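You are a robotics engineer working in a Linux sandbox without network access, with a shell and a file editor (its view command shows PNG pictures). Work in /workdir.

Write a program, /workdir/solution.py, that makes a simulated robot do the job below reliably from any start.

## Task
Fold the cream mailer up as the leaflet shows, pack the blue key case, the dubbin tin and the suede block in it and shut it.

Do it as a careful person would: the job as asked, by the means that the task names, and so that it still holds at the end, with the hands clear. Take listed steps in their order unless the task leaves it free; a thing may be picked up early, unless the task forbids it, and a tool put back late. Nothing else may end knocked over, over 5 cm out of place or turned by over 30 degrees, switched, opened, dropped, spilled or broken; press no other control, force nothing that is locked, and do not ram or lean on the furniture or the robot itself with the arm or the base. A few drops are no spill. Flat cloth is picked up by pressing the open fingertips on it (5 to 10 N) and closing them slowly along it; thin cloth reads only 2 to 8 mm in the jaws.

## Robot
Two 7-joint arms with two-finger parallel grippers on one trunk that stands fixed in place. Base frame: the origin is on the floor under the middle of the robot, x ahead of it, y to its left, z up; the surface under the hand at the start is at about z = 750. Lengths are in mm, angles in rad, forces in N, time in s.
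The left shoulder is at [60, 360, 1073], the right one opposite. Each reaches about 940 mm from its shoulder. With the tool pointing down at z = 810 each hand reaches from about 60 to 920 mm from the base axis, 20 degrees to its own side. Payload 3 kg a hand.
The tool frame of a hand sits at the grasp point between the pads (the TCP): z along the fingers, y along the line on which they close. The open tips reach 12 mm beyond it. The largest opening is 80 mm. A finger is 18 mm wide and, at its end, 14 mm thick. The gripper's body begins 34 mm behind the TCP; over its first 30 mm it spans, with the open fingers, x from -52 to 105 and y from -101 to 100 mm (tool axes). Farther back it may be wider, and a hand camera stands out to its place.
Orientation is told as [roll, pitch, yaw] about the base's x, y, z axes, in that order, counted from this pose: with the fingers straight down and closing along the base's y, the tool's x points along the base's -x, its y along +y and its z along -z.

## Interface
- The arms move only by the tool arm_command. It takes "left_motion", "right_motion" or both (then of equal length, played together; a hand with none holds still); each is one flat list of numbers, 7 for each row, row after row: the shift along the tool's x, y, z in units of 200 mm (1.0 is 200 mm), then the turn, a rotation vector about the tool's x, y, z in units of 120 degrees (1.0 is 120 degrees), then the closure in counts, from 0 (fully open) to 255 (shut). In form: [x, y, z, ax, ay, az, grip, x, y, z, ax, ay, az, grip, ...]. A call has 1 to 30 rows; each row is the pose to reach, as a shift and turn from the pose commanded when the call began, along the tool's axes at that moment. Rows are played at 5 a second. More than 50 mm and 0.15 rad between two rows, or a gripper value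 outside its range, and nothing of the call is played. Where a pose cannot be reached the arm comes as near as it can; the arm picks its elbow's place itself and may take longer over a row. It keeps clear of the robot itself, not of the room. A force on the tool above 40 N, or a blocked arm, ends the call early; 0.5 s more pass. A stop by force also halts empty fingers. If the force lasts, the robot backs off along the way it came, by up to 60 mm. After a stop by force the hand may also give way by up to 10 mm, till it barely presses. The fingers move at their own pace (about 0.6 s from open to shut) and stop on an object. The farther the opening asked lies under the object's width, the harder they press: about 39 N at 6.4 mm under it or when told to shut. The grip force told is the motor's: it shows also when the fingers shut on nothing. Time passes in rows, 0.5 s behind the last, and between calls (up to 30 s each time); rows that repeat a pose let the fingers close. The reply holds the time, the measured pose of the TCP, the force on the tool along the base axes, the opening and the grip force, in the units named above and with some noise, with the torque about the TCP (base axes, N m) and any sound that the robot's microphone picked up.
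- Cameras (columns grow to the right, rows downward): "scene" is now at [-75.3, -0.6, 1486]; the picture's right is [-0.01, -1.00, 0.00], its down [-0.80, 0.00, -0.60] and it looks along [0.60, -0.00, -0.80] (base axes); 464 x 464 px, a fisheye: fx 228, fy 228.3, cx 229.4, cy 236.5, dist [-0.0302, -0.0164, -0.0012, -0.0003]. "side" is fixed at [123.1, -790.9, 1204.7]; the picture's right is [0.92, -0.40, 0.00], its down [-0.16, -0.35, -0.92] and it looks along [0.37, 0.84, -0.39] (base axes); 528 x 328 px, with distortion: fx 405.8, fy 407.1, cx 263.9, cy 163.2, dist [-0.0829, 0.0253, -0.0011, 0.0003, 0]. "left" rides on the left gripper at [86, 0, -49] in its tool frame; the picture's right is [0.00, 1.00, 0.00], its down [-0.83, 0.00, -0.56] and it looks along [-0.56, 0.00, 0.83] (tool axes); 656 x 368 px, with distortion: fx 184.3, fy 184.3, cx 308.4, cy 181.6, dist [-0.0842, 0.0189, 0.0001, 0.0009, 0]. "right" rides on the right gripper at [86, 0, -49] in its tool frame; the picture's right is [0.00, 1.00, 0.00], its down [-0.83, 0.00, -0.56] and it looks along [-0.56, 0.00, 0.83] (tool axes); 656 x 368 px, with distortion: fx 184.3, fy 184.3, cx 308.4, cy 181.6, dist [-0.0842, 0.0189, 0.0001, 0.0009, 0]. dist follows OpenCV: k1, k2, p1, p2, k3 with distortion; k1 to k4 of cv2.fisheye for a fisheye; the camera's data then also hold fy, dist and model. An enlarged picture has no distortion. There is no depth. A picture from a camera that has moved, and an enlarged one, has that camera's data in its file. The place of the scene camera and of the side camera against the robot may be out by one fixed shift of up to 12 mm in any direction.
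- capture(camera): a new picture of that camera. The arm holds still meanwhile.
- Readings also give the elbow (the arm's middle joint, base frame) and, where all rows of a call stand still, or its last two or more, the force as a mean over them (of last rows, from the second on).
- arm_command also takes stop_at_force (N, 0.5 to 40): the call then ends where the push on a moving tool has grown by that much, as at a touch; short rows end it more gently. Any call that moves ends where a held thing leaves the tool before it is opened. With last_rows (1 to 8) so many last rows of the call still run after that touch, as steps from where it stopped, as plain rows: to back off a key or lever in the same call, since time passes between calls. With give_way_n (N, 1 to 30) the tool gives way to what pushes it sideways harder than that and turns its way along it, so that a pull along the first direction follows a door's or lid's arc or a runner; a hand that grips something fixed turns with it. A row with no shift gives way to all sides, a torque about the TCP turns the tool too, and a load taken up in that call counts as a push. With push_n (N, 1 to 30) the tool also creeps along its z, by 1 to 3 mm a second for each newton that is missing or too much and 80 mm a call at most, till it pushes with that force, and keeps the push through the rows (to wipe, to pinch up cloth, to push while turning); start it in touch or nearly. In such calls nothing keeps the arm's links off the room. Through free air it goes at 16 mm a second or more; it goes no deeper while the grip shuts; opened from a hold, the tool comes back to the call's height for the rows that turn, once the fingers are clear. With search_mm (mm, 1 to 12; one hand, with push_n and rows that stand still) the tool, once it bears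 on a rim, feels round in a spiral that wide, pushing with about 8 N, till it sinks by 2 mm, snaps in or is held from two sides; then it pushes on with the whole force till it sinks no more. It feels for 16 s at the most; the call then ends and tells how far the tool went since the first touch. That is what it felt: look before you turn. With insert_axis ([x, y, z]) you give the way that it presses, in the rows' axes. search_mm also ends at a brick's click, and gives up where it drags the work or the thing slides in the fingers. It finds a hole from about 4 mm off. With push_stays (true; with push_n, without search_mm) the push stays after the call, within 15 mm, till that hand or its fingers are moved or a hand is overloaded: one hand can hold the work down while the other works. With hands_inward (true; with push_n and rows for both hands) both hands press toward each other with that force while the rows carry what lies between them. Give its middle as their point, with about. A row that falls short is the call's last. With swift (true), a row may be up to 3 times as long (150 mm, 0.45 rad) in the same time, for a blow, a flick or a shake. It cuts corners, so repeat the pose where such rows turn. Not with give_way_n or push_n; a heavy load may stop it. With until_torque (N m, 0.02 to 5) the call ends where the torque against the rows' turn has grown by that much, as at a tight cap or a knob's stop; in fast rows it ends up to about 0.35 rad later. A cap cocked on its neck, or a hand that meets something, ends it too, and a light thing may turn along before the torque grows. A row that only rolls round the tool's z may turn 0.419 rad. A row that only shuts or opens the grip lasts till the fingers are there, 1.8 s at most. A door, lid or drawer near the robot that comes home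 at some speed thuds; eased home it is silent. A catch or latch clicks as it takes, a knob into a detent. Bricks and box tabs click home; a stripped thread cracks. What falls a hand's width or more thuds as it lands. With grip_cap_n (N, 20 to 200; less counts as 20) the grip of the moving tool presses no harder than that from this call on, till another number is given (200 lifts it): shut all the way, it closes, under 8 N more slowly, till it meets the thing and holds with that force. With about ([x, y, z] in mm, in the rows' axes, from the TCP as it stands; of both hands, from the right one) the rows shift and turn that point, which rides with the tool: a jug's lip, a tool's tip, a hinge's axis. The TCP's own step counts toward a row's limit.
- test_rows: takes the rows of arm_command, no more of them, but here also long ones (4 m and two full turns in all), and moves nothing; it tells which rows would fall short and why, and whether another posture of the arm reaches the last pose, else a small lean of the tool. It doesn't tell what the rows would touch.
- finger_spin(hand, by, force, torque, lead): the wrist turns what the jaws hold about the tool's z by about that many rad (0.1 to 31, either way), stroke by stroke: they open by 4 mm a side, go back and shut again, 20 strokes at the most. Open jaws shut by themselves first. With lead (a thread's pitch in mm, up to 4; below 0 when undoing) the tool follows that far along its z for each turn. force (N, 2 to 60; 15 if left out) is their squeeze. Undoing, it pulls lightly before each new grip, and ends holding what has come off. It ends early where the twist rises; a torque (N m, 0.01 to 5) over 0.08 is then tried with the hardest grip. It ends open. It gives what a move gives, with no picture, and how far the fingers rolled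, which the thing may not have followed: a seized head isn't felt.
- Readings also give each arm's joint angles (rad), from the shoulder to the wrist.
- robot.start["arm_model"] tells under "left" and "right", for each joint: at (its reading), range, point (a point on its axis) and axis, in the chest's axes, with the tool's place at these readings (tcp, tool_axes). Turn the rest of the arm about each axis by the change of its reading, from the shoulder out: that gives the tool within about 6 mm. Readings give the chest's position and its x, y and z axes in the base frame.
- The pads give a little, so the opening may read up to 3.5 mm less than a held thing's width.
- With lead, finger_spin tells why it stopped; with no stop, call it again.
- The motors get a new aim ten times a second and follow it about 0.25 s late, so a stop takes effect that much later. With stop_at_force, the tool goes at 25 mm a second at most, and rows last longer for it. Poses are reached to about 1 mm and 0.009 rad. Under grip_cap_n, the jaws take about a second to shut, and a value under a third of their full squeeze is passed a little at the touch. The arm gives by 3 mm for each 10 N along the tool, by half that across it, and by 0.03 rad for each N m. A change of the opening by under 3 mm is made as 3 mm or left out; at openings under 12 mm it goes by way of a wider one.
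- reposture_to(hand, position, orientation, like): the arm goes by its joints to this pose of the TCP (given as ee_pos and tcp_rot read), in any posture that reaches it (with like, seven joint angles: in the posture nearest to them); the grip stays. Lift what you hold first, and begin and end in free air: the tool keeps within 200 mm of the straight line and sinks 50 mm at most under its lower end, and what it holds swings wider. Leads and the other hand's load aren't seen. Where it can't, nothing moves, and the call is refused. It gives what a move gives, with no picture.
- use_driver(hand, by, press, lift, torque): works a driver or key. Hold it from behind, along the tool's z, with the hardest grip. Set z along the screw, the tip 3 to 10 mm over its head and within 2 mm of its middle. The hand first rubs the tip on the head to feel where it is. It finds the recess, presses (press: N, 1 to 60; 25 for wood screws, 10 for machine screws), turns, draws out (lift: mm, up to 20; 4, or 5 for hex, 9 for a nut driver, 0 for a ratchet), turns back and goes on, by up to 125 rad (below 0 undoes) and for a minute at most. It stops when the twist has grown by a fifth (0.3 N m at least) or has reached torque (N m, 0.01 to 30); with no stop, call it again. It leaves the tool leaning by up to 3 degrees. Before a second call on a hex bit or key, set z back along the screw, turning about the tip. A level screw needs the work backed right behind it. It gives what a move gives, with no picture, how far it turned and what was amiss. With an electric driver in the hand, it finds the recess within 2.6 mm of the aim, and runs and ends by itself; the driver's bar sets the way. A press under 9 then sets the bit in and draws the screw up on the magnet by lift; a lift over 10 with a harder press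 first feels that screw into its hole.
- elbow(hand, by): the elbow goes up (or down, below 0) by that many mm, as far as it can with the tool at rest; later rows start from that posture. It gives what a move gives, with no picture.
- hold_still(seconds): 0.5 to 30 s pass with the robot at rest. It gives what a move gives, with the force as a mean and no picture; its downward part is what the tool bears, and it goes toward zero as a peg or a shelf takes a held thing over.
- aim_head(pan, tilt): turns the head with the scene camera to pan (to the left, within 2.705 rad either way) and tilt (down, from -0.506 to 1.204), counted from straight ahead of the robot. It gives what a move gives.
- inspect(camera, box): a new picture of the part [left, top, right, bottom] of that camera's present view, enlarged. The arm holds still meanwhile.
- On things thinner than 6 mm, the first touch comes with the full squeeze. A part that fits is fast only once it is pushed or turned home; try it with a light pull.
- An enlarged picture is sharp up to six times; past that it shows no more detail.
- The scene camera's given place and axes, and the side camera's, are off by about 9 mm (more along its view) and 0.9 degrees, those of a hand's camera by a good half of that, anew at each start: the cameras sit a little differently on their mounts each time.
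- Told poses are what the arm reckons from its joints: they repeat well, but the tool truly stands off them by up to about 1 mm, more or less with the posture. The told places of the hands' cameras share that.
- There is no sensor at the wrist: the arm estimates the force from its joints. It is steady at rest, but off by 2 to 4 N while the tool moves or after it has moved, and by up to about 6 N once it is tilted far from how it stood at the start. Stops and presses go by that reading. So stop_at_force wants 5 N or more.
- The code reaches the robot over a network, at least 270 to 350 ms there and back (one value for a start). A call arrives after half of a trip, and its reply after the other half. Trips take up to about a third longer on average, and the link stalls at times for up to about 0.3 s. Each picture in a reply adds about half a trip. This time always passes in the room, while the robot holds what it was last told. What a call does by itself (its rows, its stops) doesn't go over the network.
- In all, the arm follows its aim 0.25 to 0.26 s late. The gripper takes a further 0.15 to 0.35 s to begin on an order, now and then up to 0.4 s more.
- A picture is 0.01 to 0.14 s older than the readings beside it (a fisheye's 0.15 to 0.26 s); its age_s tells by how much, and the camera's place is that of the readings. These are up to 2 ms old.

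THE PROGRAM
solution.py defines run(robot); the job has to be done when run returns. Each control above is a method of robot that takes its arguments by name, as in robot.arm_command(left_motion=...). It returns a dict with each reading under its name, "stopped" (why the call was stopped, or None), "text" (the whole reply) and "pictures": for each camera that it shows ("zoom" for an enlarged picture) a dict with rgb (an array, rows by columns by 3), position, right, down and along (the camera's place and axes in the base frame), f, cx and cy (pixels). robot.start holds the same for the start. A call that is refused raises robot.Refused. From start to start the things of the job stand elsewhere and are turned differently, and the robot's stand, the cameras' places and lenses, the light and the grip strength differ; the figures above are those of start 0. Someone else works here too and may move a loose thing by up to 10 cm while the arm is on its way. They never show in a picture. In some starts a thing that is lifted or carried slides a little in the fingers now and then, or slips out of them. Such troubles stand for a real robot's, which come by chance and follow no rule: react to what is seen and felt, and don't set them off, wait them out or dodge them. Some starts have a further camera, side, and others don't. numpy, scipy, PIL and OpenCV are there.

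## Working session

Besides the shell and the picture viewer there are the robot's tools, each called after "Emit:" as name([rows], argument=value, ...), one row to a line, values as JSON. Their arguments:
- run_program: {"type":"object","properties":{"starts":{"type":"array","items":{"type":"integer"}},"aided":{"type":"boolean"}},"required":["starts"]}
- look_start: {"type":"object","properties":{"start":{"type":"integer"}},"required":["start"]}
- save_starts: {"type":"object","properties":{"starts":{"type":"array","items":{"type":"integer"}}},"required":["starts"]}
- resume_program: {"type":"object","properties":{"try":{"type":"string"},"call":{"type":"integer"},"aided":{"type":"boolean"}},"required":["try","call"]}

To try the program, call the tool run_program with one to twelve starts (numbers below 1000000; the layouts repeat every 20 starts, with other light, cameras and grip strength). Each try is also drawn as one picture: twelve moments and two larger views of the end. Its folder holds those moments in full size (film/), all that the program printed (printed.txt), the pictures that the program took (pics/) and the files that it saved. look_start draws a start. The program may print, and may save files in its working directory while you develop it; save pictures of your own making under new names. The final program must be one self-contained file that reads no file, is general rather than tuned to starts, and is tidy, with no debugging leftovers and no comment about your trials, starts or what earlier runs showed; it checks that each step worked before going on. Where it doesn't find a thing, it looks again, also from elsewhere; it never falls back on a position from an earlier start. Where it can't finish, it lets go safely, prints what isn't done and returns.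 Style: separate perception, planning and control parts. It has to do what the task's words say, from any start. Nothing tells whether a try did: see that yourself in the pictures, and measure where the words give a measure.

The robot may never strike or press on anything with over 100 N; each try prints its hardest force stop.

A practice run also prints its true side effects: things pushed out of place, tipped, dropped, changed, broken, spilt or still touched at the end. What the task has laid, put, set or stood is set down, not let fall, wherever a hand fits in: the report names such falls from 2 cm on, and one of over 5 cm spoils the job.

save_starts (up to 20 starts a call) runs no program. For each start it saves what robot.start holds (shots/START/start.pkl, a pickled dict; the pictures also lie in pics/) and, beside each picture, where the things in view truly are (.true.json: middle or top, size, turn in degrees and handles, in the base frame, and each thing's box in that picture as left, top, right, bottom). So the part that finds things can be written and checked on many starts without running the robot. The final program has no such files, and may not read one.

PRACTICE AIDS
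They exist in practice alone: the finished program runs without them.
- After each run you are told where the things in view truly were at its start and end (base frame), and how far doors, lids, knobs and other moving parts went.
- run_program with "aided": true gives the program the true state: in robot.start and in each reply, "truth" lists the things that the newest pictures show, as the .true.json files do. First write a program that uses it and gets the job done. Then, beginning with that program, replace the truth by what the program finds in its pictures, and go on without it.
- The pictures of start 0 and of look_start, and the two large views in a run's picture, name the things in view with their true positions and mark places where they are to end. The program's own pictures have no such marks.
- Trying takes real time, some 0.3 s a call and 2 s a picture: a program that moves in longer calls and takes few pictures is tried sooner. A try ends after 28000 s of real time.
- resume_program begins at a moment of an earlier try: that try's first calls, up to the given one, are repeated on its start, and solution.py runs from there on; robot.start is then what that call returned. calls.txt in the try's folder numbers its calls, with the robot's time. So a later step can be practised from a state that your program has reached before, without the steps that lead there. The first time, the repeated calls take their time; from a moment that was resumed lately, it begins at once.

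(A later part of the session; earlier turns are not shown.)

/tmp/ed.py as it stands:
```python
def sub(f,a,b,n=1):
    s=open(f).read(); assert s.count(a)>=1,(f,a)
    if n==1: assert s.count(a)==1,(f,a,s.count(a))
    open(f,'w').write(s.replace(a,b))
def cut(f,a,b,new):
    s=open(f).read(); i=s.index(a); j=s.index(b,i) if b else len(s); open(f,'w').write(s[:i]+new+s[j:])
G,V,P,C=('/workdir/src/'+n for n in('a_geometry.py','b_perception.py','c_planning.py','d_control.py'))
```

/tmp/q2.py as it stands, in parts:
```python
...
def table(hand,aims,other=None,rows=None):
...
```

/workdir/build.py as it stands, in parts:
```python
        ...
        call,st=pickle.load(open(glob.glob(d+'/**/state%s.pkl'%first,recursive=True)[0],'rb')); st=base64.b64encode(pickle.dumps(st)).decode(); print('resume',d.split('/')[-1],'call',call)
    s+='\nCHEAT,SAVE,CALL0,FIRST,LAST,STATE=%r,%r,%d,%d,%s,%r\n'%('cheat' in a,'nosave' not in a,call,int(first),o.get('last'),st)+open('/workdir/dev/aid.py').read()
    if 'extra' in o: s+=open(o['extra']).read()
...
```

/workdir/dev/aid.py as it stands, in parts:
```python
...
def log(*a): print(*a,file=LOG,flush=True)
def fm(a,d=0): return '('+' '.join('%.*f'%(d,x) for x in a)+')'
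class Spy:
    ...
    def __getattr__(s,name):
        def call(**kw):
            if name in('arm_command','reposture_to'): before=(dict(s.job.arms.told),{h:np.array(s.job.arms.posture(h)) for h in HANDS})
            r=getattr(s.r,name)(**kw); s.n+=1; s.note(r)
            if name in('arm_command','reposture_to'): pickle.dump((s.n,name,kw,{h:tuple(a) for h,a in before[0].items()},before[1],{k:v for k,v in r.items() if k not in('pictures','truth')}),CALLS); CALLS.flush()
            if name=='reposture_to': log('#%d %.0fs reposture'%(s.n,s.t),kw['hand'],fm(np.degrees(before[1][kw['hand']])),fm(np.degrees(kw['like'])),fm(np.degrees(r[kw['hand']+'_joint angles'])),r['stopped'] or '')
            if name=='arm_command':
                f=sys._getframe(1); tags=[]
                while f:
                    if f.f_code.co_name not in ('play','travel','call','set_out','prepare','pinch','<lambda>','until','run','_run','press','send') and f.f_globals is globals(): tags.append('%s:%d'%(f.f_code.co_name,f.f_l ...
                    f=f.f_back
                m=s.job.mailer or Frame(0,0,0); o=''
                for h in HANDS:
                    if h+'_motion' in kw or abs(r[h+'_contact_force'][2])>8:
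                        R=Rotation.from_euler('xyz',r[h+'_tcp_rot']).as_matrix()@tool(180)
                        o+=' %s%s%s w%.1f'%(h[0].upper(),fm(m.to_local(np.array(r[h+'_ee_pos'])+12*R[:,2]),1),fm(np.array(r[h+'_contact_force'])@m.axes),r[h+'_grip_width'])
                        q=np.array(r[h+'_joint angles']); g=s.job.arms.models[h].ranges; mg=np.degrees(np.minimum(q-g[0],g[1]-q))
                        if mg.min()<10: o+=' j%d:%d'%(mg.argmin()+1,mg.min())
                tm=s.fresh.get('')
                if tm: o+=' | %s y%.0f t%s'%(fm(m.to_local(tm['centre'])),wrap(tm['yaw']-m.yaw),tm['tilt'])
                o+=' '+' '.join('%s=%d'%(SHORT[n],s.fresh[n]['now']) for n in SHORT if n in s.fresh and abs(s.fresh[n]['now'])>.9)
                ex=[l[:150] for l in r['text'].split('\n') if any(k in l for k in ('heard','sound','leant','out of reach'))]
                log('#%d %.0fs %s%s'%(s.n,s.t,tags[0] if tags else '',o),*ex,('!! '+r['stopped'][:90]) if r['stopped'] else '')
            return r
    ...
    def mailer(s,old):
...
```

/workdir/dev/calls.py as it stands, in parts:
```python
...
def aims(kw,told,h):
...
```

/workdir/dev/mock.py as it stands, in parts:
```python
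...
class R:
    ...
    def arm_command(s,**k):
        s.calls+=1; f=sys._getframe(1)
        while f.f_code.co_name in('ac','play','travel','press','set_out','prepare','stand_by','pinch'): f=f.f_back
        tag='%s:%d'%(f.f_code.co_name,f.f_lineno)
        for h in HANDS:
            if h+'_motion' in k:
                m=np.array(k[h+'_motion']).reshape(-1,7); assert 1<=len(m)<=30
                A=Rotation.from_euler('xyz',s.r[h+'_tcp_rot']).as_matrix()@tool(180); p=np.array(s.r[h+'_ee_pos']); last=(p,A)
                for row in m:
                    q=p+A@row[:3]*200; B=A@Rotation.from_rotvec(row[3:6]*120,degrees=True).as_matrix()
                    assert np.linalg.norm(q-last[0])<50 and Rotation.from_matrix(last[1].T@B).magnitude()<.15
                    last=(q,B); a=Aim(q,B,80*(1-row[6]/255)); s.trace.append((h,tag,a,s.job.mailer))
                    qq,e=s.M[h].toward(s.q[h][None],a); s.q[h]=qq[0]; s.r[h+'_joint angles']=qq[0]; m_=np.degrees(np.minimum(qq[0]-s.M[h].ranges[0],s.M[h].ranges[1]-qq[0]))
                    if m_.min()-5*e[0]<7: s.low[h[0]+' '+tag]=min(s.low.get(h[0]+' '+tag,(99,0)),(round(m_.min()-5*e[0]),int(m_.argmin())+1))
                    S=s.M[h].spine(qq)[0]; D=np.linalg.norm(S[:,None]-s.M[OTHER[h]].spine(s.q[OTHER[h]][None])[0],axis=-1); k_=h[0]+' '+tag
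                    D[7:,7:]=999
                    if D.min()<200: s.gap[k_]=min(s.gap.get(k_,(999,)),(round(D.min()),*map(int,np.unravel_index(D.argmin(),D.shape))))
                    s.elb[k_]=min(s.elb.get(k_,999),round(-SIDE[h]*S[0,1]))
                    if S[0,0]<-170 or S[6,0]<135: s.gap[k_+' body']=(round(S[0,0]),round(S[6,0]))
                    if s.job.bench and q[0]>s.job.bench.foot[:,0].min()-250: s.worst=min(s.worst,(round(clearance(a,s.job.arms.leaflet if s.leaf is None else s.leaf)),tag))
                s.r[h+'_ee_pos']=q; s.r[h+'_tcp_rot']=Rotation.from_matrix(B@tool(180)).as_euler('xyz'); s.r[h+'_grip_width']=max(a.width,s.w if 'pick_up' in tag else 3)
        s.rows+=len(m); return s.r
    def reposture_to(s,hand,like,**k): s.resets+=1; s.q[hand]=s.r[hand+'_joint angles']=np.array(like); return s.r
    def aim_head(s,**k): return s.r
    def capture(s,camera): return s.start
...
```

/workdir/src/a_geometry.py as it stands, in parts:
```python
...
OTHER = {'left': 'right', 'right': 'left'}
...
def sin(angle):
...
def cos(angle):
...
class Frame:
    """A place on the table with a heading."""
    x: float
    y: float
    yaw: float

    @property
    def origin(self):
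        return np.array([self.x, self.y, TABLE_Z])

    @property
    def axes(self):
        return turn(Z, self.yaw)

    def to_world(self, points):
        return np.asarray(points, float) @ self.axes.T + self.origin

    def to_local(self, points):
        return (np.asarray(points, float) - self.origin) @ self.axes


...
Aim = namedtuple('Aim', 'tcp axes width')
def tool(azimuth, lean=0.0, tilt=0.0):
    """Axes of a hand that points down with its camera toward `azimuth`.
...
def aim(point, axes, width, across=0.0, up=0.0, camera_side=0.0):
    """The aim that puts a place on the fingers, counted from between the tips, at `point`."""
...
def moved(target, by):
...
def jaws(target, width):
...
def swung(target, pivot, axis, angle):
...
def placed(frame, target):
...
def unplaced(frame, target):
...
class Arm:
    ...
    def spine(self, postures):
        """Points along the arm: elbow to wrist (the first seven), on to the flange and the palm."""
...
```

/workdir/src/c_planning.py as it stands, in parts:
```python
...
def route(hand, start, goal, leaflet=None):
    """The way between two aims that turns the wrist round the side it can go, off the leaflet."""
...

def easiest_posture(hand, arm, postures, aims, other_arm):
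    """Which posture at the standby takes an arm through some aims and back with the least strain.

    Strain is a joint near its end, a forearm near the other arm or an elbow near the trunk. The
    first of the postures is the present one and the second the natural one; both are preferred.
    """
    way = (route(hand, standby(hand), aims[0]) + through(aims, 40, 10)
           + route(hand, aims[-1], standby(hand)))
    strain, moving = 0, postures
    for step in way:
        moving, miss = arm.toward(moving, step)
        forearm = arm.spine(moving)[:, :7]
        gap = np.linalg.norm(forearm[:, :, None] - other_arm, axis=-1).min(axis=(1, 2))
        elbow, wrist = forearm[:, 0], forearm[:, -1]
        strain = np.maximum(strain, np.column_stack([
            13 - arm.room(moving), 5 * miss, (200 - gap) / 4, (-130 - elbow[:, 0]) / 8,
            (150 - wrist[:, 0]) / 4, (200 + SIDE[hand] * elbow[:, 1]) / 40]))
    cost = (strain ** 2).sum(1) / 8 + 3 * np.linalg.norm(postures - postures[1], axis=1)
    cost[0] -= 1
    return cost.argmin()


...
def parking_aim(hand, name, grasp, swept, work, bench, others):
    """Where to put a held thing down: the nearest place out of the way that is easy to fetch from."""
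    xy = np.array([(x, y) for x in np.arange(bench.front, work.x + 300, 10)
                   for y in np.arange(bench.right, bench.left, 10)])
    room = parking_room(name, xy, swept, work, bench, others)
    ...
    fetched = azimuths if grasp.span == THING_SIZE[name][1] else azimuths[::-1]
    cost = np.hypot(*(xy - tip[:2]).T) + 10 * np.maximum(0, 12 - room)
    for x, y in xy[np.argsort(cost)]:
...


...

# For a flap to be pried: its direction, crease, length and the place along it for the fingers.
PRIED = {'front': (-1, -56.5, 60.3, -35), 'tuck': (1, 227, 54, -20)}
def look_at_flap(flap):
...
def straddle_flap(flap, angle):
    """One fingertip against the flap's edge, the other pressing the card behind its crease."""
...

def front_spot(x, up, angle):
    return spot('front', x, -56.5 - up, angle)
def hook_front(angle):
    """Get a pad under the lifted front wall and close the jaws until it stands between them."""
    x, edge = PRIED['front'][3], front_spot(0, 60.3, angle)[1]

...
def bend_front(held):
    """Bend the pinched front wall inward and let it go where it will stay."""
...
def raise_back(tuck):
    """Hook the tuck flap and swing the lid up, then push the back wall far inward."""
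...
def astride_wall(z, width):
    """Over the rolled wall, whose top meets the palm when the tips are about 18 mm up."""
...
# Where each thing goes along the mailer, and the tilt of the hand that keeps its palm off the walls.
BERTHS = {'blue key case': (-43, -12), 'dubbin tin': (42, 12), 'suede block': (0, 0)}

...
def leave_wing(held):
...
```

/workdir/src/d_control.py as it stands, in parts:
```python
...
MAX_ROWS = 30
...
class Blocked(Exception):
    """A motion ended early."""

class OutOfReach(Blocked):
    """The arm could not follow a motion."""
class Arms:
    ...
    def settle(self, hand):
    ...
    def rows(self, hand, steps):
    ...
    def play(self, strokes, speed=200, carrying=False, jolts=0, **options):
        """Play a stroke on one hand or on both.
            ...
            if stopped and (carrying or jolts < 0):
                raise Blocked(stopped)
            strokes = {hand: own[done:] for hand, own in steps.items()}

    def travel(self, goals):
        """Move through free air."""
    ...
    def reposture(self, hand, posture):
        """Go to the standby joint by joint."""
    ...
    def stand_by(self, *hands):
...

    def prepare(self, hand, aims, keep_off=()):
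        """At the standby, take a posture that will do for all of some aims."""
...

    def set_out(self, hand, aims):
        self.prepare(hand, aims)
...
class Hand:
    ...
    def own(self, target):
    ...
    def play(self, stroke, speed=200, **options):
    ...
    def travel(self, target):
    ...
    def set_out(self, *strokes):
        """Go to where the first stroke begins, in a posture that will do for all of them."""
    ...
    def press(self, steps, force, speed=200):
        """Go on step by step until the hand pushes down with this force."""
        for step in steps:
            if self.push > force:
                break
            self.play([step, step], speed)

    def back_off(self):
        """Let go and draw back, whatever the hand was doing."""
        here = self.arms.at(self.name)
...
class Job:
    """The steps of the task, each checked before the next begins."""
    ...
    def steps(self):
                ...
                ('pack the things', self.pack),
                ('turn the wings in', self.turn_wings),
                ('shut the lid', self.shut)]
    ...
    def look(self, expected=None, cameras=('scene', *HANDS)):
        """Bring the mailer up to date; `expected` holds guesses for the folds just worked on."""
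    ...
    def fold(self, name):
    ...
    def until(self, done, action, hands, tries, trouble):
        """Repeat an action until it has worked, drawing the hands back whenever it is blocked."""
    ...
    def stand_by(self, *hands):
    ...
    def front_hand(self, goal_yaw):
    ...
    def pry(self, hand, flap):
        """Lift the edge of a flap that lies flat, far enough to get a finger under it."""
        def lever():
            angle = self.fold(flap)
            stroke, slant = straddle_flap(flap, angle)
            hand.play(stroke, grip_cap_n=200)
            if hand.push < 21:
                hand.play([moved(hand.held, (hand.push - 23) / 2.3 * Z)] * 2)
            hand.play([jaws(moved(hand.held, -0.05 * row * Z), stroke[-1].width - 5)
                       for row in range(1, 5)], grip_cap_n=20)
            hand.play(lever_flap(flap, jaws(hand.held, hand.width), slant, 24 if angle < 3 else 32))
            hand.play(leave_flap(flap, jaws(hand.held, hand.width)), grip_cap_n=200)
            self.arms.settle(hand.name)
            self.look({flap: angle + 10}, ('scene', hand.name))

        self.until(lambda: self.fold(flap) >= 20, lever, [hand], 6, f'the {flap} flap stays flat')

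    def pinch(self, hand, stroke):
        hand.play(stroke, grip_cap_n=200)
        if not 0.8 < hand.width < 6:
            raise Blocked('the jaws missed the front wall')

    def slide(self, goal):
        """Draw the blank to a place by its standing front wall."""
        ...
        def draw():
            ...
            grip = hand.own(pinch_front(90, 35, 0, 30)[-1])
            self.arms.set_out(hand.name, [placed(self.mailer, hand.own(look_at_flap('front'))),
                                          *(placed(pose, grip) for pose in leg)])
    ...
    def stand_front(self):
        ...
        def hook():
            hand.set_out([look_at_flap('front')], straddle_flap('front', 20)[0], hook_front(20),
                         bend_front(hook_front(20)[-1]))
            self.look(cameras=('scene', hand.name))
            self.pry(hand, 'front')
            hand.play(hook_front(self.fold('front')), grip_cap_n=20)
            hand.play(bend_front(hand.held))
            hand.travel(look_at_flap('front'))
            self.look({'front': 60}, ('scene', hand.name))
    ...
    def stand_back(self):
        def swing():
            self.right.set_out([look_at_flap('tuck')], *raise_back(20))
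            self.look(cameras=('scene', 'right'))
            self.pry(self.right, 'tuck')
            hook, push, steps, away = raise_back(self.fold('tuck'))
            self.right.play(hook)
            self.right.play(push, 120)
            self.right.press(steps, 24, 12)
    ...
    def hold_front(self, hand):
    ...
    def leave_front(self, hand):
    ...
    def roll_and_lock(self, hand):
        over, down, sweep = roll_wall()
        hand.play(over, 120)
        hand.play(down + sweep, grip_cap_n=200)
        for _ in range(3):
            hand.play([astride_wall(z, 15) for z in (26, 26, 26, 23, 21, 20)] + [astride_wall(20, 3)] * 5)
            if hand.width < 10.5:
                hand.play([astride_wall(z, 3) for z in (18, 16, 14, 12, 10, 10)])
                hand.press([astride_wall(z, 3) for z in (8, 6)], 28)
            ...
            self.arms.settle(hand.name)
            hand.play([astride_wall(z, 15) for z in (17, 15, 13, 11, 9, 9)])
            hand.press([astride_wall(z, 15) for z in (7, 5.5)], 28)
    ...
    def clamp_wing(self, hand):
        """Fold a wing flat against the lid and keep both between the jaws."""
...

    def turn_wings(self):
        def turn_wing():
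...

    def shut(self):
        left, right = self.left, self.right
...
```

```bash
cd /workdir; python3 - <<'E'
exec(open('/tmp/ed.py').read())
sub(P,"10 * np.maximum(0, 12 - room)","50 * np.maximum(0, 12 - room)")
E
cat > dev/x_pry.py <<'E'

def trial(job,hand,flap,ze,force,squeeze,more,pre=1.0):
    out, crease, length, x = PRIED[flap]; width=min(80,length+18); rd=lambda k: job.arms.reading[hand.name+'_'+k]
    def at(gap,z,tilt): return aim((x,crease+out*(length+gap),z),tool(0,0,out*tilt),width,across=-out*width/2)
    def drop():
        a=hand.own(unplaced(job.mailer,job.arms.at(hand.name))); return out*a.axes[2,1]*(a.width+7)
    st=[at(6,z,-3.5) for z in (25,7,7,4.5,3,1.8,0.6)]+[at(g,0.4,-3.5) for g in (4,2,0,-pre)]
    st+=[at(-pre,z,t) for z,t in ((0.2,-2.7),(-0.5,-1.5),(-2.5,-.5),(-4,0),(-4,0))]
    hand.play(st,grip_cap_n=200)
    ds=[]
    for _ in range(2):
        ds.append(drop()); held=hand.held; pivot=held.tcp+held.axes@(0,out*(held.width/2+7),12)
        hand.play([moved(swung(held,pivot,X,out*(drop()-(3-ze))*0.67),(hand.push-force)/2.3*Z)]*2)
    ds.append(drop()); f0=hand.push; tq=(np.array(rd('wrist_torque'))@job.mailer.axes)[0]
    hand.play([jaws(moved(hand.held,-0.05*r*Z),width-squeeze) for r in range(1,4)],grip_cap_n=20)
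    gf=rd('finger_force'); f1=np.array(rd('contact_force'))@job.mailer.axes; w=hand.width; ds.append(drop())
    held=jaws(hand.held,hand.width); pivot=held.tcp+held.axes@(0,out*(held.width/2+11),9)
    hand.play([jaws(swung(held,pivot,X,out*t),held.width-more) for t in (2,6,10)])
    ang=lambda: SPY.fresh[flap]['now'] if flap in SPY.fresh else -99
    A=[ang()]; gf2=rd('finger_force'); f2=hand.push
    for s in (1.5,3):
        job.arms.reading=job.arms.robot.hold_still(seconds=s); A.append(ang())
    h=jaws(hand.held,hand.width+3); hand.play([moved(h,z*Z) for z in (4,10,16)]+[jaws(moved(h,30*Z),80)],grip_cap_n=200); job.arms.settle(hand.name)
    return 'a=%s d=%s f=%.0f tq=%.2f gf=%.0f Fo=%.0f w=%.1f | f=%.0f gf=%.0f rest %.1f'%(fm(A,1),fm(ds,1),f0,tq,gf,f1[1]*out,w,f2,gf2,ang())
VAR=[dict(ze=.4,force=23,squeeze=5,more=4),dict(ze=.4,force=23,squeeze=8,more=7),dict(ze=0,force=23,squeeze=6,more=6),dict(ze=.4,force=28,squeeze=7,more=6),dict(ze=1.1,force=23,squeeze=5,more=4)]
def stand_front(self):
    hand=self.front_hand(self.mailer.yaw)
    hand.set_out([look_at_flap('front')],straddle_flap('front',0)[0])
    for rep in range(2):
        for i,v in enumerate(VAR):
            self.look(cameras=(hand.name,))
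            try: res=trial(self,hand,'front',**v)
            except Blocked as e:
                res='BLOCKED '+str(e)[:40]; hand.back_off()
            log('TRIAL',i,res); hand.play([moved(look_at_flap('front'),-70*Z)]); self.arms.settle(hand.name)
Job.stand_front=stand_front
E
python3 build.py dev cheat nosave last=3 extra=dev/x_pry.py
```

```text
1906 lines
```

Emit:
run_program(starts=[31,34,39], aided=true)

```text
start 31: the program ran to its end; ended at 293 s after 144 calls; force stops 2, the hardest at 40 N; side effects: none; picture: runs/047_start31/film.png
truly, at the start (base frame, mm): cream mailer middle [625.0, -182.0, 751.0], turned -5.0 degrees; blue key case middle [537.0, 274.0, 758.0], turned -47.0 degrees; cream mailer inside top [625.0, -178.0, 753.0], turned -5.0 degrees; dubbin tin middle [462.0, -381.0, 758.0], turned 15.0 degrees; suede block middle [774.0, -329.0, 758.0], turned 27.0 degrees; cream mailer lid middle [640.0, -10.0, 751.0], turned to -0.0 degrees (shut 90.0, open 0.0); cream mailer tuck flap middle [647.0, 71.0, 751.0], turned to -0.0 degrees (shut 90.0, open 0.0); cream mailer left lid wing middle [535.0, -1.0, 751.0], turned to 0.0 degrees (shut 90.0, open 0.0); cream mailer back wall middle [632.0, -95.0, 751.0], turned to -0.0 degrees (shut 90.0, open 0.0); cream mailer right lid wing middle [744.0, -19.0, 751.0], turned to 0.0 degrees (shut 90.0, open 0.0); cream mailer left back ear middle [518.0, -87.0, 751.0], turned to 0.0 degrees (shut 90.0, open 0.0); leaflet middle [910.0, 26.0, 895.0], turned -86.0 degrees; cream mailer right back ear middle [747.0, -107.0, 751.0], turned to 0.0 degrees (shut 90.0, open 0.0); cream mailer left front ear middle [503.0, -258.0, 751.0], turned to -0.0 degrees (shut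 90.0, open 0.0); cream mailer left outer wall middle [501.0, -172.0, 751.0], turned to -0.0 degrees (shut 90.0, open 0.0); cream mailer left wall top middle [468.0, -169.0, 751.0], turned to 0.0 degrees (shut 90.0, open 0.0)
truly, at the end (base frame, mm): cream mailer middle [631.0, -138.0, 752.0], turned -5.0 degrees; blue key case middle [612.0, 279.0, 758.0], turned 0.0 degrees; cream mailer inside top [631.0, -134.0, 753.0], turned -5.0 degrees; dubbin tin middle [592.0, -380.0, 758.0], turned 30.0 degrees; suede block middle [772.0, -349.0, 758.0], turned -90.0 degrees; cream mailer front wall middle [623.0, -224.0, 752.0], turned to 0.0 degrees (shut 90.0, open 0.0); cream mailer right front ear middle [737.0, -234.0, 752.0], turned to 0.4 degrees (shut 90.0, open 0.0); cream mailer right outer wall middle [754.0, -149.0, 752.0], turned to 0.2 degrees (shut 90.0, open 0.0); cream mailer left front ear middle [508.0, -213.0, 752.0], turned to 0.4 degrees (shut 90.0, open 0.0); cream mailer left outer wall middle [507.0, -127.0, 752.0], turned to 0.2 degrees (shut 90.0, open 0.0); cream mailer back wall middle [639.0, -51.0, 752.0], turned to 0.0 degrees (shut 90.0, open 0.0); cream mailer right wall top middle [788.0, -152.0, 752.0], turned to 0.1 degrees (shut 90.0, open 0.0); cream mailer right back ear middle [753.0, -63.0, 752.0], turned to 0.4 degrees (shut 90.0, open 0.0); cream mailer left wall top middle [473.0, -124.0, 752.0], turned to -0.0 degrees (shut 90.0, open 0.0); cream mailer right inner wall middle [821.0, -155.0, 752.0], turned to 0.1 degrees (shut 90.0, open 0.0); cream mailer left back ear middle [524.0, -42.0, 752.0], turned to 0.3 degrees (shut 90.0, open 0.0)
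truly, parts that move: cream mailer lid turns from 90 (shut) to 0 (open) degrees: -0 at the start, -0 to -0 on the way, -0 at the end; cream mailer tuck flap turns from 90 (shut) to 0 (open) degrees: -0 at the start, -0 to -0 on the way, -0 at the end; cream mailer left lid wing turns from 90 (shut) to 0 (open) degrees: 0 at the start, 0 to 0 on the way, 0 at the end; cream mailer back wall turns from 90 (shut) to 0 (open) degrees: -0 at the start, -0 to -0 on the way, 0 at the end; cream mailer right lid wing turns from 90 (shut) to 0 (open) degrees: 0 at the start, 0 to 0 on the way, 0 at the end; cream mailer left back ear turns from 90 (shut) to 0 (open) degrees: 0 at the start, 0 to 0.3 on the way, 0.3 at the end; cream mailer right back ear turns from 90 (shut) to 0 (open) degrees: 0 at the start, 0 to 0.4 on the way, 0.4 at the end; cream mailer left front ear turns from 90 (shut) to 0 (open) degrees: -0 at the start, -0 to 0.4 on the way, 0.4 at the end
OK 293 s, real 449 s

start 34: the program ran to its end; ended at 320 s after 148 calls; force stops 2, the hardest at 40 N; side effects: none; picture: runs/047_start34/film.png
truly, at the start (base frame, mm): cream mailer middle [530.0, 0.0, 751.0], turned 67.0 degrees; blue key case middle [587.0, 334.0, 758.0], turned 70.0 degrees; cream mailer inside top [526.0, 1.0, 753.0], turned 67.0 degrees; dubbin tin middle [401.0, -285.0, 758.0], turned -69.0 degrees; suede block middle [619.0, -249.0, 758.0], turned 6.0 degrees; cream mailer left inner wall middle [454.0, -176.0, 751.0], turned to 0.0 degrees (shut 90.0, open 0.0); cream mailer left wall top middle [467.0, -145.0, 751.0], turned to 0.0 degrees (shut 90.0, open 0.0); cream mailer left front ear middle [563.0, -140.0, 751.0], turned to -0.0 degrees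 (shut 90.0, open 0.0); cream mailer left outer wall middle [480.0, -114.0, 751.0], turned to -0.0 degrees (shut 90.0, open 0.0); cream mailer left back ear middle [406.0, -72.0, 751.0], turned to 0.0 degrees (shut 90.0, open 0.0); cream mailer front wall middle [609.0, -35.0, 751.0], turned to 0.0 degrees (shut 90.0, open 0.0); cream mailer right back ear middle [497.0, 139.0, 751.0], turned to 0.0 degrees (shut 90.0, open 0.0); cream mailer right inner wall middle [606.0, 175.0, 751.0], turned to 0.0 degrees (shut 90.0, open 0.0); cream mailer right wall top middle [593.0, 144.0, 751.0], turned to 0.0 degrees (shut 90.0, open 0.0); cream mailer right lid wing middle [413.0, 164.0, 751.0], turned to 0.0 degrees (shut 90.0, open 0.0); cream mailer right outer wall middle [579.0, 113.0, 751.0], turned to -0.0 degrees (shut 90.0, open 0.0)
truly, at the end (base frame, mm): cream mailer middle [506.0, 12.0, 752.0], turned 65.0 degrees; blue key case middle [617.0, 331.0, 758.0], turned -180.0 degrees; cream mailer inside top [502.0, 14.0, 753.0], turned 65.0 degrees; dubbin tin middle [597.0, -350.0, 758.0], turned -60.0 degrees; suede block middle [666.0, -280.0, 758.0], turned 0.0 degrees; cream mailer front wall middle [584.0, -24.0, 752.0], turned to 0.0 degrees (shut 90.0, open 0.0); cream mailer right front ear middle [631.0, 81.0, 752.0], turned to 0.0 degrees (shut 90.0, open 0.0); cream mailer right outer wall middle [557.0, 125.0, 752.0], turned to 0.0 degrees (shut 90.0, open 0.0); cream mailer left front ear middle [536.0, -128.0, 752.0], turned to 0.0 degrees (shut 90.0, open 0.0); cream mailer left outer wall middle [454.0, -100.0, 752.0], turned to 0.1 degrees (shut 90.0, open 0.0); cream mailer back wall middle [426.0, 49.0, 752.0], turned to 0.0 degrees (shut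 90.0, open 0.0); cream mailer right wall top middle [571.0, 156.0, 752.0], turned to -0.0 degrees (shut 90.0, open 0.0); cream mailer right back ear middle [476.0, 152.0, 752.0], turned to 0.0 degrees (shut 90.0, open 0.0); cream mailer left wall top middle [440.0, -131.0, 752.0], turned to -0.1 degrees (shut 90.0, open 0.0); cream mailer right inner wall middle [585.0, 186.0, 752.0], turned to -0.0 degrees (shut 90.0, open 0.0); cream mailer left back ear middle [380.0, -56.0, 752.0], turned to 0.0 degrees (shut 90.0, open 0.0)
truly, parts that move: cream mailer left inner wall turns from 90 (shut) to 0 (open) degrees: 0 at the start, -0.1 to 0 on the way, -0.1 at the end; cream mailer left wall top turns from 90 (shut) to 0 (open) degrees: 0 at the start, -0.1 to 0 on the way, -0.1 at the end; cream mailer left front ear turns from 90 (shut) to 0 (open) degrees: -0 at the start, -0 to -0 on the way, 0 at the end; cream mailer left outer wall turns from 90 (shut) to 0 (open) degrees: -0 at the start, -0 to 0.6 on the way, 0.1 at the end; cream mailer left back ear turns from 90 (shut) to 0 (open) degrees: 0 at the start, 0 to 0 on the way, 0 at the end; cream mailer front wall turns from 90 (shut) to 0 (open) degrees: 0 at the start, 0 to 13.3 on the way, 0 at the end; cream mailer right back ear turns from 90 (shut) to 0 (open) degrees: 0 at the start, 0 to 0 on the way, 0 at the end; cream mailer right inner wall turns from 90 (shut) to 0 (open) degrees: 0 at the start, 0 to 0 on the way, -0 at the end
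OK 320 s, real 488 s

start 39: the program ran to its end; ended at 277 s after 138 calls; force stops 5, the hardest at 40 N; side effects: none; picture: runs/047_start39/film.png
truly, at the start (base frame, mm): cream mailer middle [535.0, 36.0, 751.0], turned 82.0 degrees; blue key case middle [578.0, 332.0, 758.0], turned 136.0 degrees; cream mailer inside top [531.0, 37.0, 753.0], turned 82.0 degrees; dubbin tin middle [569.0, -248.0, 758.0], turned 47.0 degrees; suede block middle [737.0, -217.0, 758.0], turned -137.0 degrees; cream mailer left inner wall middle [510.0, -153.0, 751.0], turned to 0.0 degrees (shut 90.0, open 0.0); cream mailer left wall top middle [514.0, -120.0, 751.0], turned to 0.0 degrees (shut 90.0, open 0.0); cream mailer left outer wall middle [518.0, -87.0, 751.0], turned to -0.0 degrees (shut 90.0, open 0.0); cream mailer left back ear middle [435.0, -66.0, 751.0], turned to 0.0 degrees (shut 90.0, open 0.0); cream mailer left front ear middle [605.0, -89.0, 751.0], turned to -0.0 degrees (shut 90.0, open 0.0); cream mailer right inner wall middle [560.0, 226.0, 751.0], turned to 0.0 degrees (shut 90.0, open 0.0); cream mailer left lid wing middle [349.0, -45.0, 751.0], turned to 0.0 degrees (shut 90.0, open 0.0); cream mailer right wall top middle [555.0, 193.0, 751.0], turned to 0.0 degrees (shut 90.0, open 0.0); cream mailer right front ear middle [635.0, 139.0, 751.0], turned to -0.0 degrees (shut 90.0, open 0.0); cream mailer right outer wall middle [551.0, 159.0, 751.0], turned to -0.0 degrees (shut 90.0, open 0.0); cream mailer back wall middle [448.0, 48.0, 751.0], turned to -0.0 degrees (shut 90.0, open 0.0)
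truly, at the end (base frame, mm): cream mailer middle [493.0, 45.0, 752.0], turned 80.0 degrees; blue key case middle [612.0, 335.0, 758.0], turned 180.0 degrees; cream mailer inside top [489.0, 46.0, 753.0], turned 80.0 degrees; dubbin tin middle [592.0, -303.0, 758.0], turned 60.0 degrees; suede block middle [731.0, -273.0, 758.0], turned -180.0 degrees; cream mailer front wall middle [579.0, 30.0, 752.0], turned to 0.5 degrees (shut 90.0, open 0.0); cream mailer right front ear middle [597.0, 144.0, 752.0], turned to 0.3 degrees (shut 90.0, open 0.0); cream mailer right outer wall middle [514.0, 167.0, 752.0], turned to 0.1 degrees (shut 90.0, open 0.0); cream mailer left front ear middle [558.0, -83.0, 752.0], turned to 0.1 degrees (shut 90.0, open 0.0); cream mailer left outer wall middle [472.0, -77.0, 752.0], turned to 0.1 degrees (shut 90.0, open 0.0); cream mailer back wall middle [407.0, 60.0, 752.0], turned to 0.1 degrees (shut 90.0, open 0.0); cream mailer right wall top middle [520.0, 201.0, 752.0], turned to -0.0 degrees (shut 90.0, open 0.0); cream mailer right back ear middle [428.0, 173.0, 752.0], turned to 0.3 degrees (shut 90.0, open 0.0); cream mailer left wall top middle [466.0, -110.0, 752.0], turned to -0.0 degrees (shut 90.0, open 0.0); cream mailer right inner wall middle [525.0, 233.0, 752.0], turned to -0.0 degrees (shut 90.0, open 0.0); cream mailer left back ear middle [389.0, -54.0, 752.0], turned to 0.3 degrees (shut 90.0, open 0.0)
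truly, parts that move: cream mailer left inner wall turns from 90 (shut) to 0 (open) degrees: 0 at the start, 0 to 0 on the way, -0 at the end; cream mailer left wall top turns from 90 (shut) to 0 (open) degrees: 0 at the start, 0 to 0 on the way, -0 at the end; cream mailer left outer wall turns from 90 (shut) to 0 (open) degrees: -0 at the start, -0 to 0.3 on the way, 0.1 at the end; cream mailer left back ear turns from 90 (shut) to 0 (open) degrees: 0 at the start, 0 to 0.3 on the way, 0.3 at the end; cream mailer left front ear turns from 90 (shut) to 0 (open) degrees: -0 at the start, -0 to 0.1 on the way, 0.1 at the end; cream mailer right inner wall turns from 90 (shut) to 0 (open) degrees: 0 at the start, 0 to 0 on the way, -0 at the end; cream mailer left lid wing turns from 90 (shut) to 0 (open) degrees: 0 at the start, 0 to 0 on the way, 0 at the end; cream mailer right wall top turns from 90 (shut) to 0 (open) degrees: 0 at the start, -0.1 to 0 on the way, -0 at the end
OK 276 s, real 392 s
```

```bash
cd /workdir; for i in 0 1 2 3 4; do echo "V$i"; grep -h "TRIAL $i" runs/047_start*/log.txt | cut -d' ' -f3- | cut -c1-110; done
```

```text
V0
a=(11.4 11.4 11.4) d=(1.0 2.4 2.4 2.3) f=24 tq=0.68 gf=9 Fo=4 w=76.5 | f=16 gf=6 rest 0.0
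a=(11.5 11.5 11.4) d=(2.2 2.3 2.3 2.3) f=25 tq=0.87 gf=9 Fo=6 w=76.5 | f=18 gf=5 rest 0.1
a=(12.1 12.0 12.0) d=(1.6 2.4 2.4 2.4) f=23 tq=0.35 gf=11 Fo=-2 w=77.7 | f=20 gf=9 rest 0.0
a=(11.6 11.6 11.6) d=(2.1 2.3 2.3 2.3) f=24 tq=0.84 gf=7 Fo=-1 w=76.6 | f=20 gf=6 rest 0.1
a=(11.8 11.8 11.8) d=(1.0 2.3 2.3 2.1) f=22 tq=0.87 gf=11 Fo=-1 w=77.2 | f=17 gf=8 rest 0.0
BLOCKED stopped in row 1 (right hand): the force
V1
a=(0.7 0.7 0.7) d=(1.6 2.4 2.4 2.3) f=22 tq=0.88 gf=12 Fo=7 w=73.8 | f=15 gf=0 rest 0.7
BLOCKED stopped in row 1 (right hand): the force
a=(11.6 11.6 11.6) d=(1.0 2.4 2.4 2.4) f=23 tq=0.37 gf=6 Fo=-2 w=72.8 | f=17 gf=12 rest 0.1
BLOCKED stopped in row 3 (right hand): the force
BLOCKED stopped in row 3 (right hand): the force
BLOCKED stopped in row 1 (right hand): the force
V2
a=(11.4 11.4 11.3) d=(1.8 2.4 2.4 2.3) f=26 tq=0.28 gf=12 Fo=11 w=76.0 | f=19 gf=13 rest 0.0
a=(11.2 11.2 11.2) d=(1.6 2.4 2.4 2.3) f=24 tq=0.69 gf=12 Fo=10 w=76.5 | f=19 gf=14 rest 0.1
a=(11.5 11.5 11.5) d=(1.4 2.4 2.4 2.4) f=24 tq=0.06 gf=9 Fo=-3 w=75.9 | f=17 gf=12 rest 0.1
a=(11.3 11.3 11.3) d=(0.8 2.4 2.4 2.5) f=24 tq=0.10 gf=6 Fo=-2 w=74.9 | f=15 gf=12 rest 0.0
a=(12.4 12.4 12.4) d=(1.4 2.3 2.4 2.3) f=23 tq=0.67 gf=6 Fo=-1 w=74.7 | f=16 gf=14 rest 0.0
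a=(12.3 12.2 12.2) d=(1.0 2.4 2.4 2.3) f=24 tq=0.53 gf=7 Fo=-2 w=74.7 | f=16 gf=14 rest 0.1
V3
BLOCKED stopped in row 2 (right hand): the force
a=(11.1 11.1 11.1) d=(1.6 2.4 2.4 2.4) f=28 tq=0.44 gf=9 Fo=7 w=74.5 | f=22 gf=15 rest 0.1
BLOCKED stopped in row 1 (right hand): the force
a=(11.0 11.0 11.0) d=(1.0 2.4 2.4 2.3) f=28 tq=0.19 gf=11 Fo=-1 w=76.3 | f=21 gf=10 rest 0.1
a=(12.0 12.0 12.0) d=(1.2 2.3 2.3 2.2) f=29 tq=1.03 gf=12 Fo=-3 w=76.3 | f=22 gf=11 rest -0.0
a=(11.4 11.4 11.4) d=(1.5 2.3 2.3 2.3) f=30 tq=0.85 gf=13 Fo=-1 w=76.0 | f=22 gf=11 rest 0.1
V4
a=(12.6 12.6 12.6) d=(1.2 2.3 2.3 2.2) f=23 tq=0.79 gf=14 Fo=7 w=78.0 | f=18 gf=11 rest 0.0
a=(12.9 12.9 12.9) d=(1.7 2.3 2.3 2.2) f=23 tq=0.97 gf=9 Fo=8 w=76.8 | f=19 gf=7 rest 0.0
a=(13.3 13.3 13.3) d=(1.2 2.3 2.3 2.1) f=22 tq=0.63 gf=13 Fo=-4 w=78.8 | f=18 gf=7 rest 0.0
a=(12.9 12.9 12.9) d=(1.8 2.4 2.2 2.2) f=23 tq=0.86 gf=11 Fo=0 w=78.0 | f=18 gf=9 rest 0.0
BLOCKED stopped in row 1 (right hand): the force
BLOCKED stopped in row 1 (right hand): the force
```

```bash
cd /workdir; cat > /tmp/p4.py <<'E'
exec(open('/tmp/ed.py').read())
cut(P,"# For a flap to be pried:","def front_spot(",'''class Pry:
    """Lifting a flap by its edge.

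    One fingertip lies against the edge while the other presses the card behind the crease. The
    jaws squeeze lightly and the hand rocks on the pressing finger, so that the edge goes up with it.
    """
    # The flap's direction, its crease, its length and the place along it for the fingers.
    FLAPS = {'front': (-1, -56.5, 60.3, -35), 'tuck': (1, 227, 54, -20)}
    SQUEEZE = 3.6

    def __init__(self, flap, angle=0.0):
        self.out, self.crease, self.length, self.x = self.FLAPS[flap]
        self.reach, height = self.length * cos(angle), self.length * sin(angle)
        self.flat = height < 4
        self.behind = 5 if height < 7 else 18
        self.on_pad = np.clip(height, 0, 9)
        self.raised = max(0, height - 9)
        self.slant = np.degrees(np.arcsin(self.raised / (self.reach + self.behind + 11)))

    def look(self):
        return aim((self.x + 50, self.crease + self.out * 10, 150), tool(0), 80)

    def straddle(self):
        width = min(76, self.reach + self.behind)

        def at(gap, z, tilt):
            return aim((self.x, self.crease + self.out * (self.reach + gap), z + self.raised),
                       tool(0, 0, self.out * (tilt + self.slant)), width, -self.out * width / 2)

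        return ([at(6, z, -3.5) for z in (60, 7, 7, 4.5, 3, 2)] + [at(gap, 1, -3.5) for gap in (4, 2, 0)]
                + [at(-1.5, *step) for step in ((0.8, -3), (0.5, -2), (-0.5, -1), (-2.5, 0.3),
                                                (-5, 0.5), (-5, 0.5))])

    def rocked(self, held, angle):
        pivot = held.tcp + held.axes @ (0, self.out * (held.width / 2 + 11), 9)
        return swung(held, pivot, X, self.out * angle)

    def levelling(self, measured):
        """The rocking that brings the free fingertip to just above the table."""
        below = self.out * measured.axes[2, 1] * (measured.width + 14)
        if not self.flat or 1.9 < below < 2.35:
            return 0.0
        return 0.5 if below > 2.35 else np.degrees((below - 2.15) / (measured.width + 14))

    def lever(self, held):
        """The jaws close only as far as the edge comes nearer, or the pressing finger would skid."""
        def span(tilt):
            back = self.behind + 11
            return (back * cos(tilt) + np.sqrt(self.length ** 2 - (back * sin(tilt) + self.on_pad) ** 2)
                    + 3 * np.radians(tilt))

        stroke = []
        for tilt in (2, 5, 8, 12, 16, 20, 24, 28, 32):
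            if tilt > self.slant:
                nearer = span(self.slant) - span(tilt)
                step = self.rocked(held, tilt - self.slant)
                inward = nearer / 2 + 3 * np.radians(tilt - self.slant) + 0.6
                stroke.append(Aim(step.tcp - self.out * inward * Y - min(tilt / 12, 1.5) * Z, step.axes,
                                  held.width - self.SQUEEZE - 3.05 * int(nearer / 3.05 + 0.4)))
        return stroke

    def leave(self, held):
        return [jaws(moved(held, z * Z), held.width + 4) for z in (5, 12, 18)] + [
            aim((self.x, self.crease + self.out * (self.length - 30), 45), tool(0), 78), self.look()]


''')
sub(P,"x, edge = PRIED['front'][3], front_spot(0, 60.3, angle)[1]","x, edge = -35, front_spot(0, 60.3, angle)[1]")
cut(C,"        def lever():","    def pinch(self, hand",'''        def lever():
            pry = Pry(flap, self.fold(flap))
            hand.set_out([pry.look()], pry.straddle(), pry.lever(pry.straddle()[-1]))
            self.look(cameras=('scene', hand.name))
            pry = Pry(flap, self.fold(flap))
            hand.play(pry.straddle(), grip_cap_n=200)
            for _ in range(4):
                rock, missing = pry.levelling(hand.measured), 23 - hand.push
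                if not rock and abs(missing) < 2.5:
                    break
                hand.play([moved(pry.rocked(hand.held, rock), -missing / 2.6 * Z)] * 2)
            held = jaws(hand.held, hand.width)
            hand.play([jaws(moved(held, -0.05 * row * Z), held.width - Pry.SQUEEZE)
                       for row in (1, 2, 3)] + pry.lever(held), grip_cap_n=20)
            hand.play(pry.leave(jaws(hand.held, hand.width)), jolts=1, grip_cap_n=200)
            self.arms.settle(hand.name)
            self.look({flap: self.fold(flap) + 12}, ('scene', hand.name))

        self.until(lambda: self.fold(flap) >= 20, lever, [hand], 10, f'the {flap} flap stays flat')

''')
sub(C,"[placed(self.mailer, hand.own(look_at_flap('front'))),","[placed(self.mailer, hand.own(Pry('front').look())),")
cut(C,"            hand.set_out([look_at_flap('front')], straddle","            hand.play(hook_front(self.fold('front')), grip","""            self.pry(hand, 'front')
            hand.set_out([Pry('front').look()], hook_front(20), bend_front(hook_front(20)[-1]))
""")
sub(C,"hand.travel(look_at_flap('front'))","hand.travel(Pry('front').look())")
cut(C,"            self.right.set_out([look_at_flap('tuck')]","            self.right.play(hook)","""            self.pry(self.right, 'tuck')
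            hook, push, steps, away = raise_back(self.fold('tuck'))
            self.right.set_out([Pry('tuck').look()], hook, push, steps, away)
""")
sub(C,"    @property\n    def width(self):","    @property\n    def measured(self):\n        return self.own(unplaced(self.job.mailer, self.arms.at(self.name)))\n\n    @property\n    def width(self):")
# posture choice, tried out with test_rows
cut(P,"def easiest_posture(","    way = (route",'''def ranked_postures(hand, arm, postures, aims, other_arm):
    """Unlike postures at the standby, by the strain of going from there through some aims and back.

    Strain is a joint near its end, a forearm near the other arm or an elbow near the trunk. The
    first of the postures is the present one and the second the natural one; both are preferred.
    """
''')
sub(P,"    return cost.argmin()\n","""    ranked = []
    for posture in postures[np.argsort(cost)]:
        if all(np.linalg.norm(posture - better) > 0.7 for better in ranked):
            ranked.append(posture)
    return ranked
""")
cut(C,"    def prepare(self, hand, aims, keep_off=()):","    def set_out(self, hand, aims):",'''    def reaches(self, hand, aims):
        """Ask the robot whether it would get through some aims from its present posture."""
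        way = route(hand, self.told[hand], aims[0])[3::4] + aims
        picks = np.linspace(0, len(way) - 1, min(len(way), MAX_ROWS)).round().astype(int)
        try:
            reply = self.robot.test_rows(**{f'{hand}_motion': self.rows(hand, [way[i] for i in picks])})
        except self.robot.Refused:
            return True
        return 'fall short' not in reply['text']

    def prepare(self, hand, aims, keep_off=()):
        """At the standby, take a posture that will do for all of some aims."""
        self.stand_by(hand)
        other_arm = self.models[OTHER[hand]].spine(np.array([self.posture(OTHER[hand])]))[0]
        ranked = ranked_postures(hand, self.models[hand],
                                 np.vstack([self.posture(hand), self.postures[hand]]), aims,
                                 np.array([*other_arm, *keep_off]))
        for posture in ranked[:4] + ranked[:1]:
            if np.abs(posture - self.posture(hand)).max() > 0.02:
                self.reposture(hand, posture)
            if self.reaches(hand, aims):
                return

''')
# jolts in the roll, wings, berths
sub(C,"hand.play(over, 120)\n        hand.play(down + sweep, grip_cap_n=200)","hand.play(over, 120, jolts=1)\n        hand.play(down + sweep, jolts=3, grip_cap_n=200)")
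sub(C,"+ [astride_wall(20, 3)] * 5)","+ [astride_wall(20, 3)] * 5,\n                      jolts=1)")
sub(C,"hand.play([astride_wall(z, 3) for z in (18, 16, 14, 12, 10, 10)])","hand.play([astride_wall(z, 3) for z in (18, 16, 14, 12, 10, 10)], jolts=1)")
sub(C,"hand.play([astride_wall(z, 15) for z in (17, 15, 13, 11, 9, 9)])","hand.play([astride_wall(z, 15) for z in (17, 15, 13, 11, 9, 9)], jolts=1)")
sub(C,'''        for step in steps:
            if self.push > force:
                break
            self.play([step, step], speed)''','''        for step in steps:
            if self.push > force:
                break
            try:
                self.play([step, step], speed)
            except Overloaded:
                break''')
sub(C,'class OutOfReach(Blocked):','class Overloaded(Blocked):\n    """The robot stopped a motion because of the force on a hand."""\n\n\nclass OutOfReach(Blocked):')
sub(C,"                raise Blocked(stopped)\n","                raise Overloaded(stopped) if 'force' in stopped else Blocked(stopped)\n")
sub(C,"        hand.play(stroke, grip_cap_n=200)\n        if not 0.8","        hand.play(stroke, jolts=1, grip_cap_n=200)\n        if not 0.8")
cut(C,"    def turn_wings(self):","    def shut(self):",'''    def turn_left_wing(self):
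        def turn_wing():
            self.hold_front(self.right)
            self.clamp_wing(self.left)
            self.left.play([self.left.held] * 4)
            self.left.play(leave_wing(self.left.held), 120)
            self.stand_by(self.left)
            self.leave_front(self.right)
            self.look({'left wing': 95})

        self.until(lambda: self.fold('left wing') > 89, turn_wing, [self.left, self.right], 3,
                   'the left wing springs back')

''')
sub(C,"('turn the wings in', self.turn_wings)","('turn the left wing in', self.turn_left_wing)")
sub(P,"{'blue key case': (-43, -12), 'dubbin tin': (42, 12), 'suede block': (0, 0)}","{'blue key case': (-42, -12), 'dubbin tin': (41, 12), 'suede block': (0, 0)}")
s=open('dev/aid.py').read()
s=s.replace("            if name=='reposture_to': log(","            if name=='test_rows' and 'short' in r['text']: log('#%d test'%s.n,r['text'][:170])\n            if name=='reposture_to': log(")
open('dev/aid.py','w').write(s)
s=open('dev/mock.py').read()
s=s.replace("    def aim_head(","    def test_rows(s,**k): return {'text':''}\n    def aim_head(").replace("'stand_by','pinch')","'stand_by','pinch','send')")
open('dev/mock.py','w').write(s)
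E
python3 /tmp/p4.py; python3 dev/mock.py 17 | cut -c1-700; grep -c test_rows runs/046_start31/calls.txt; grep -n -B1 -A2 test_rows runs/046_start31/calls.txt | cut -c1-100
```

```text
17 calls 219 pics 78 time 685 resets 19 leaflet (3, 'pick_up:1444') near 349 far 475 y 0  | GAP l roll_and_lock:1652 193/7/6; l roll_and_lock:1666 186/10/6; l roll_and_lock:1668 189/10/6 | ELB r lever:1502 116 r lever:1507 97 r lever:1509 95 r lever:1511 97 r hook:1566 165 r sweep:1616 151 r sweep:1617 88 r sweep:1618 80 r sweep:1619 80 r sweep:1620 130 l sweep:1616 165 l sweep:1617 95 l sweep:1618 90 l sweep:1619 93 l sweep:1620 158 l roll_and_lock:1652 162
2
50-50 101.3 s arm_command
51:51 101.6 s test_rows
52:52 101.9 s test_rows
53-53 102.2 s inspect
54-54 107.0 s arm_command
```

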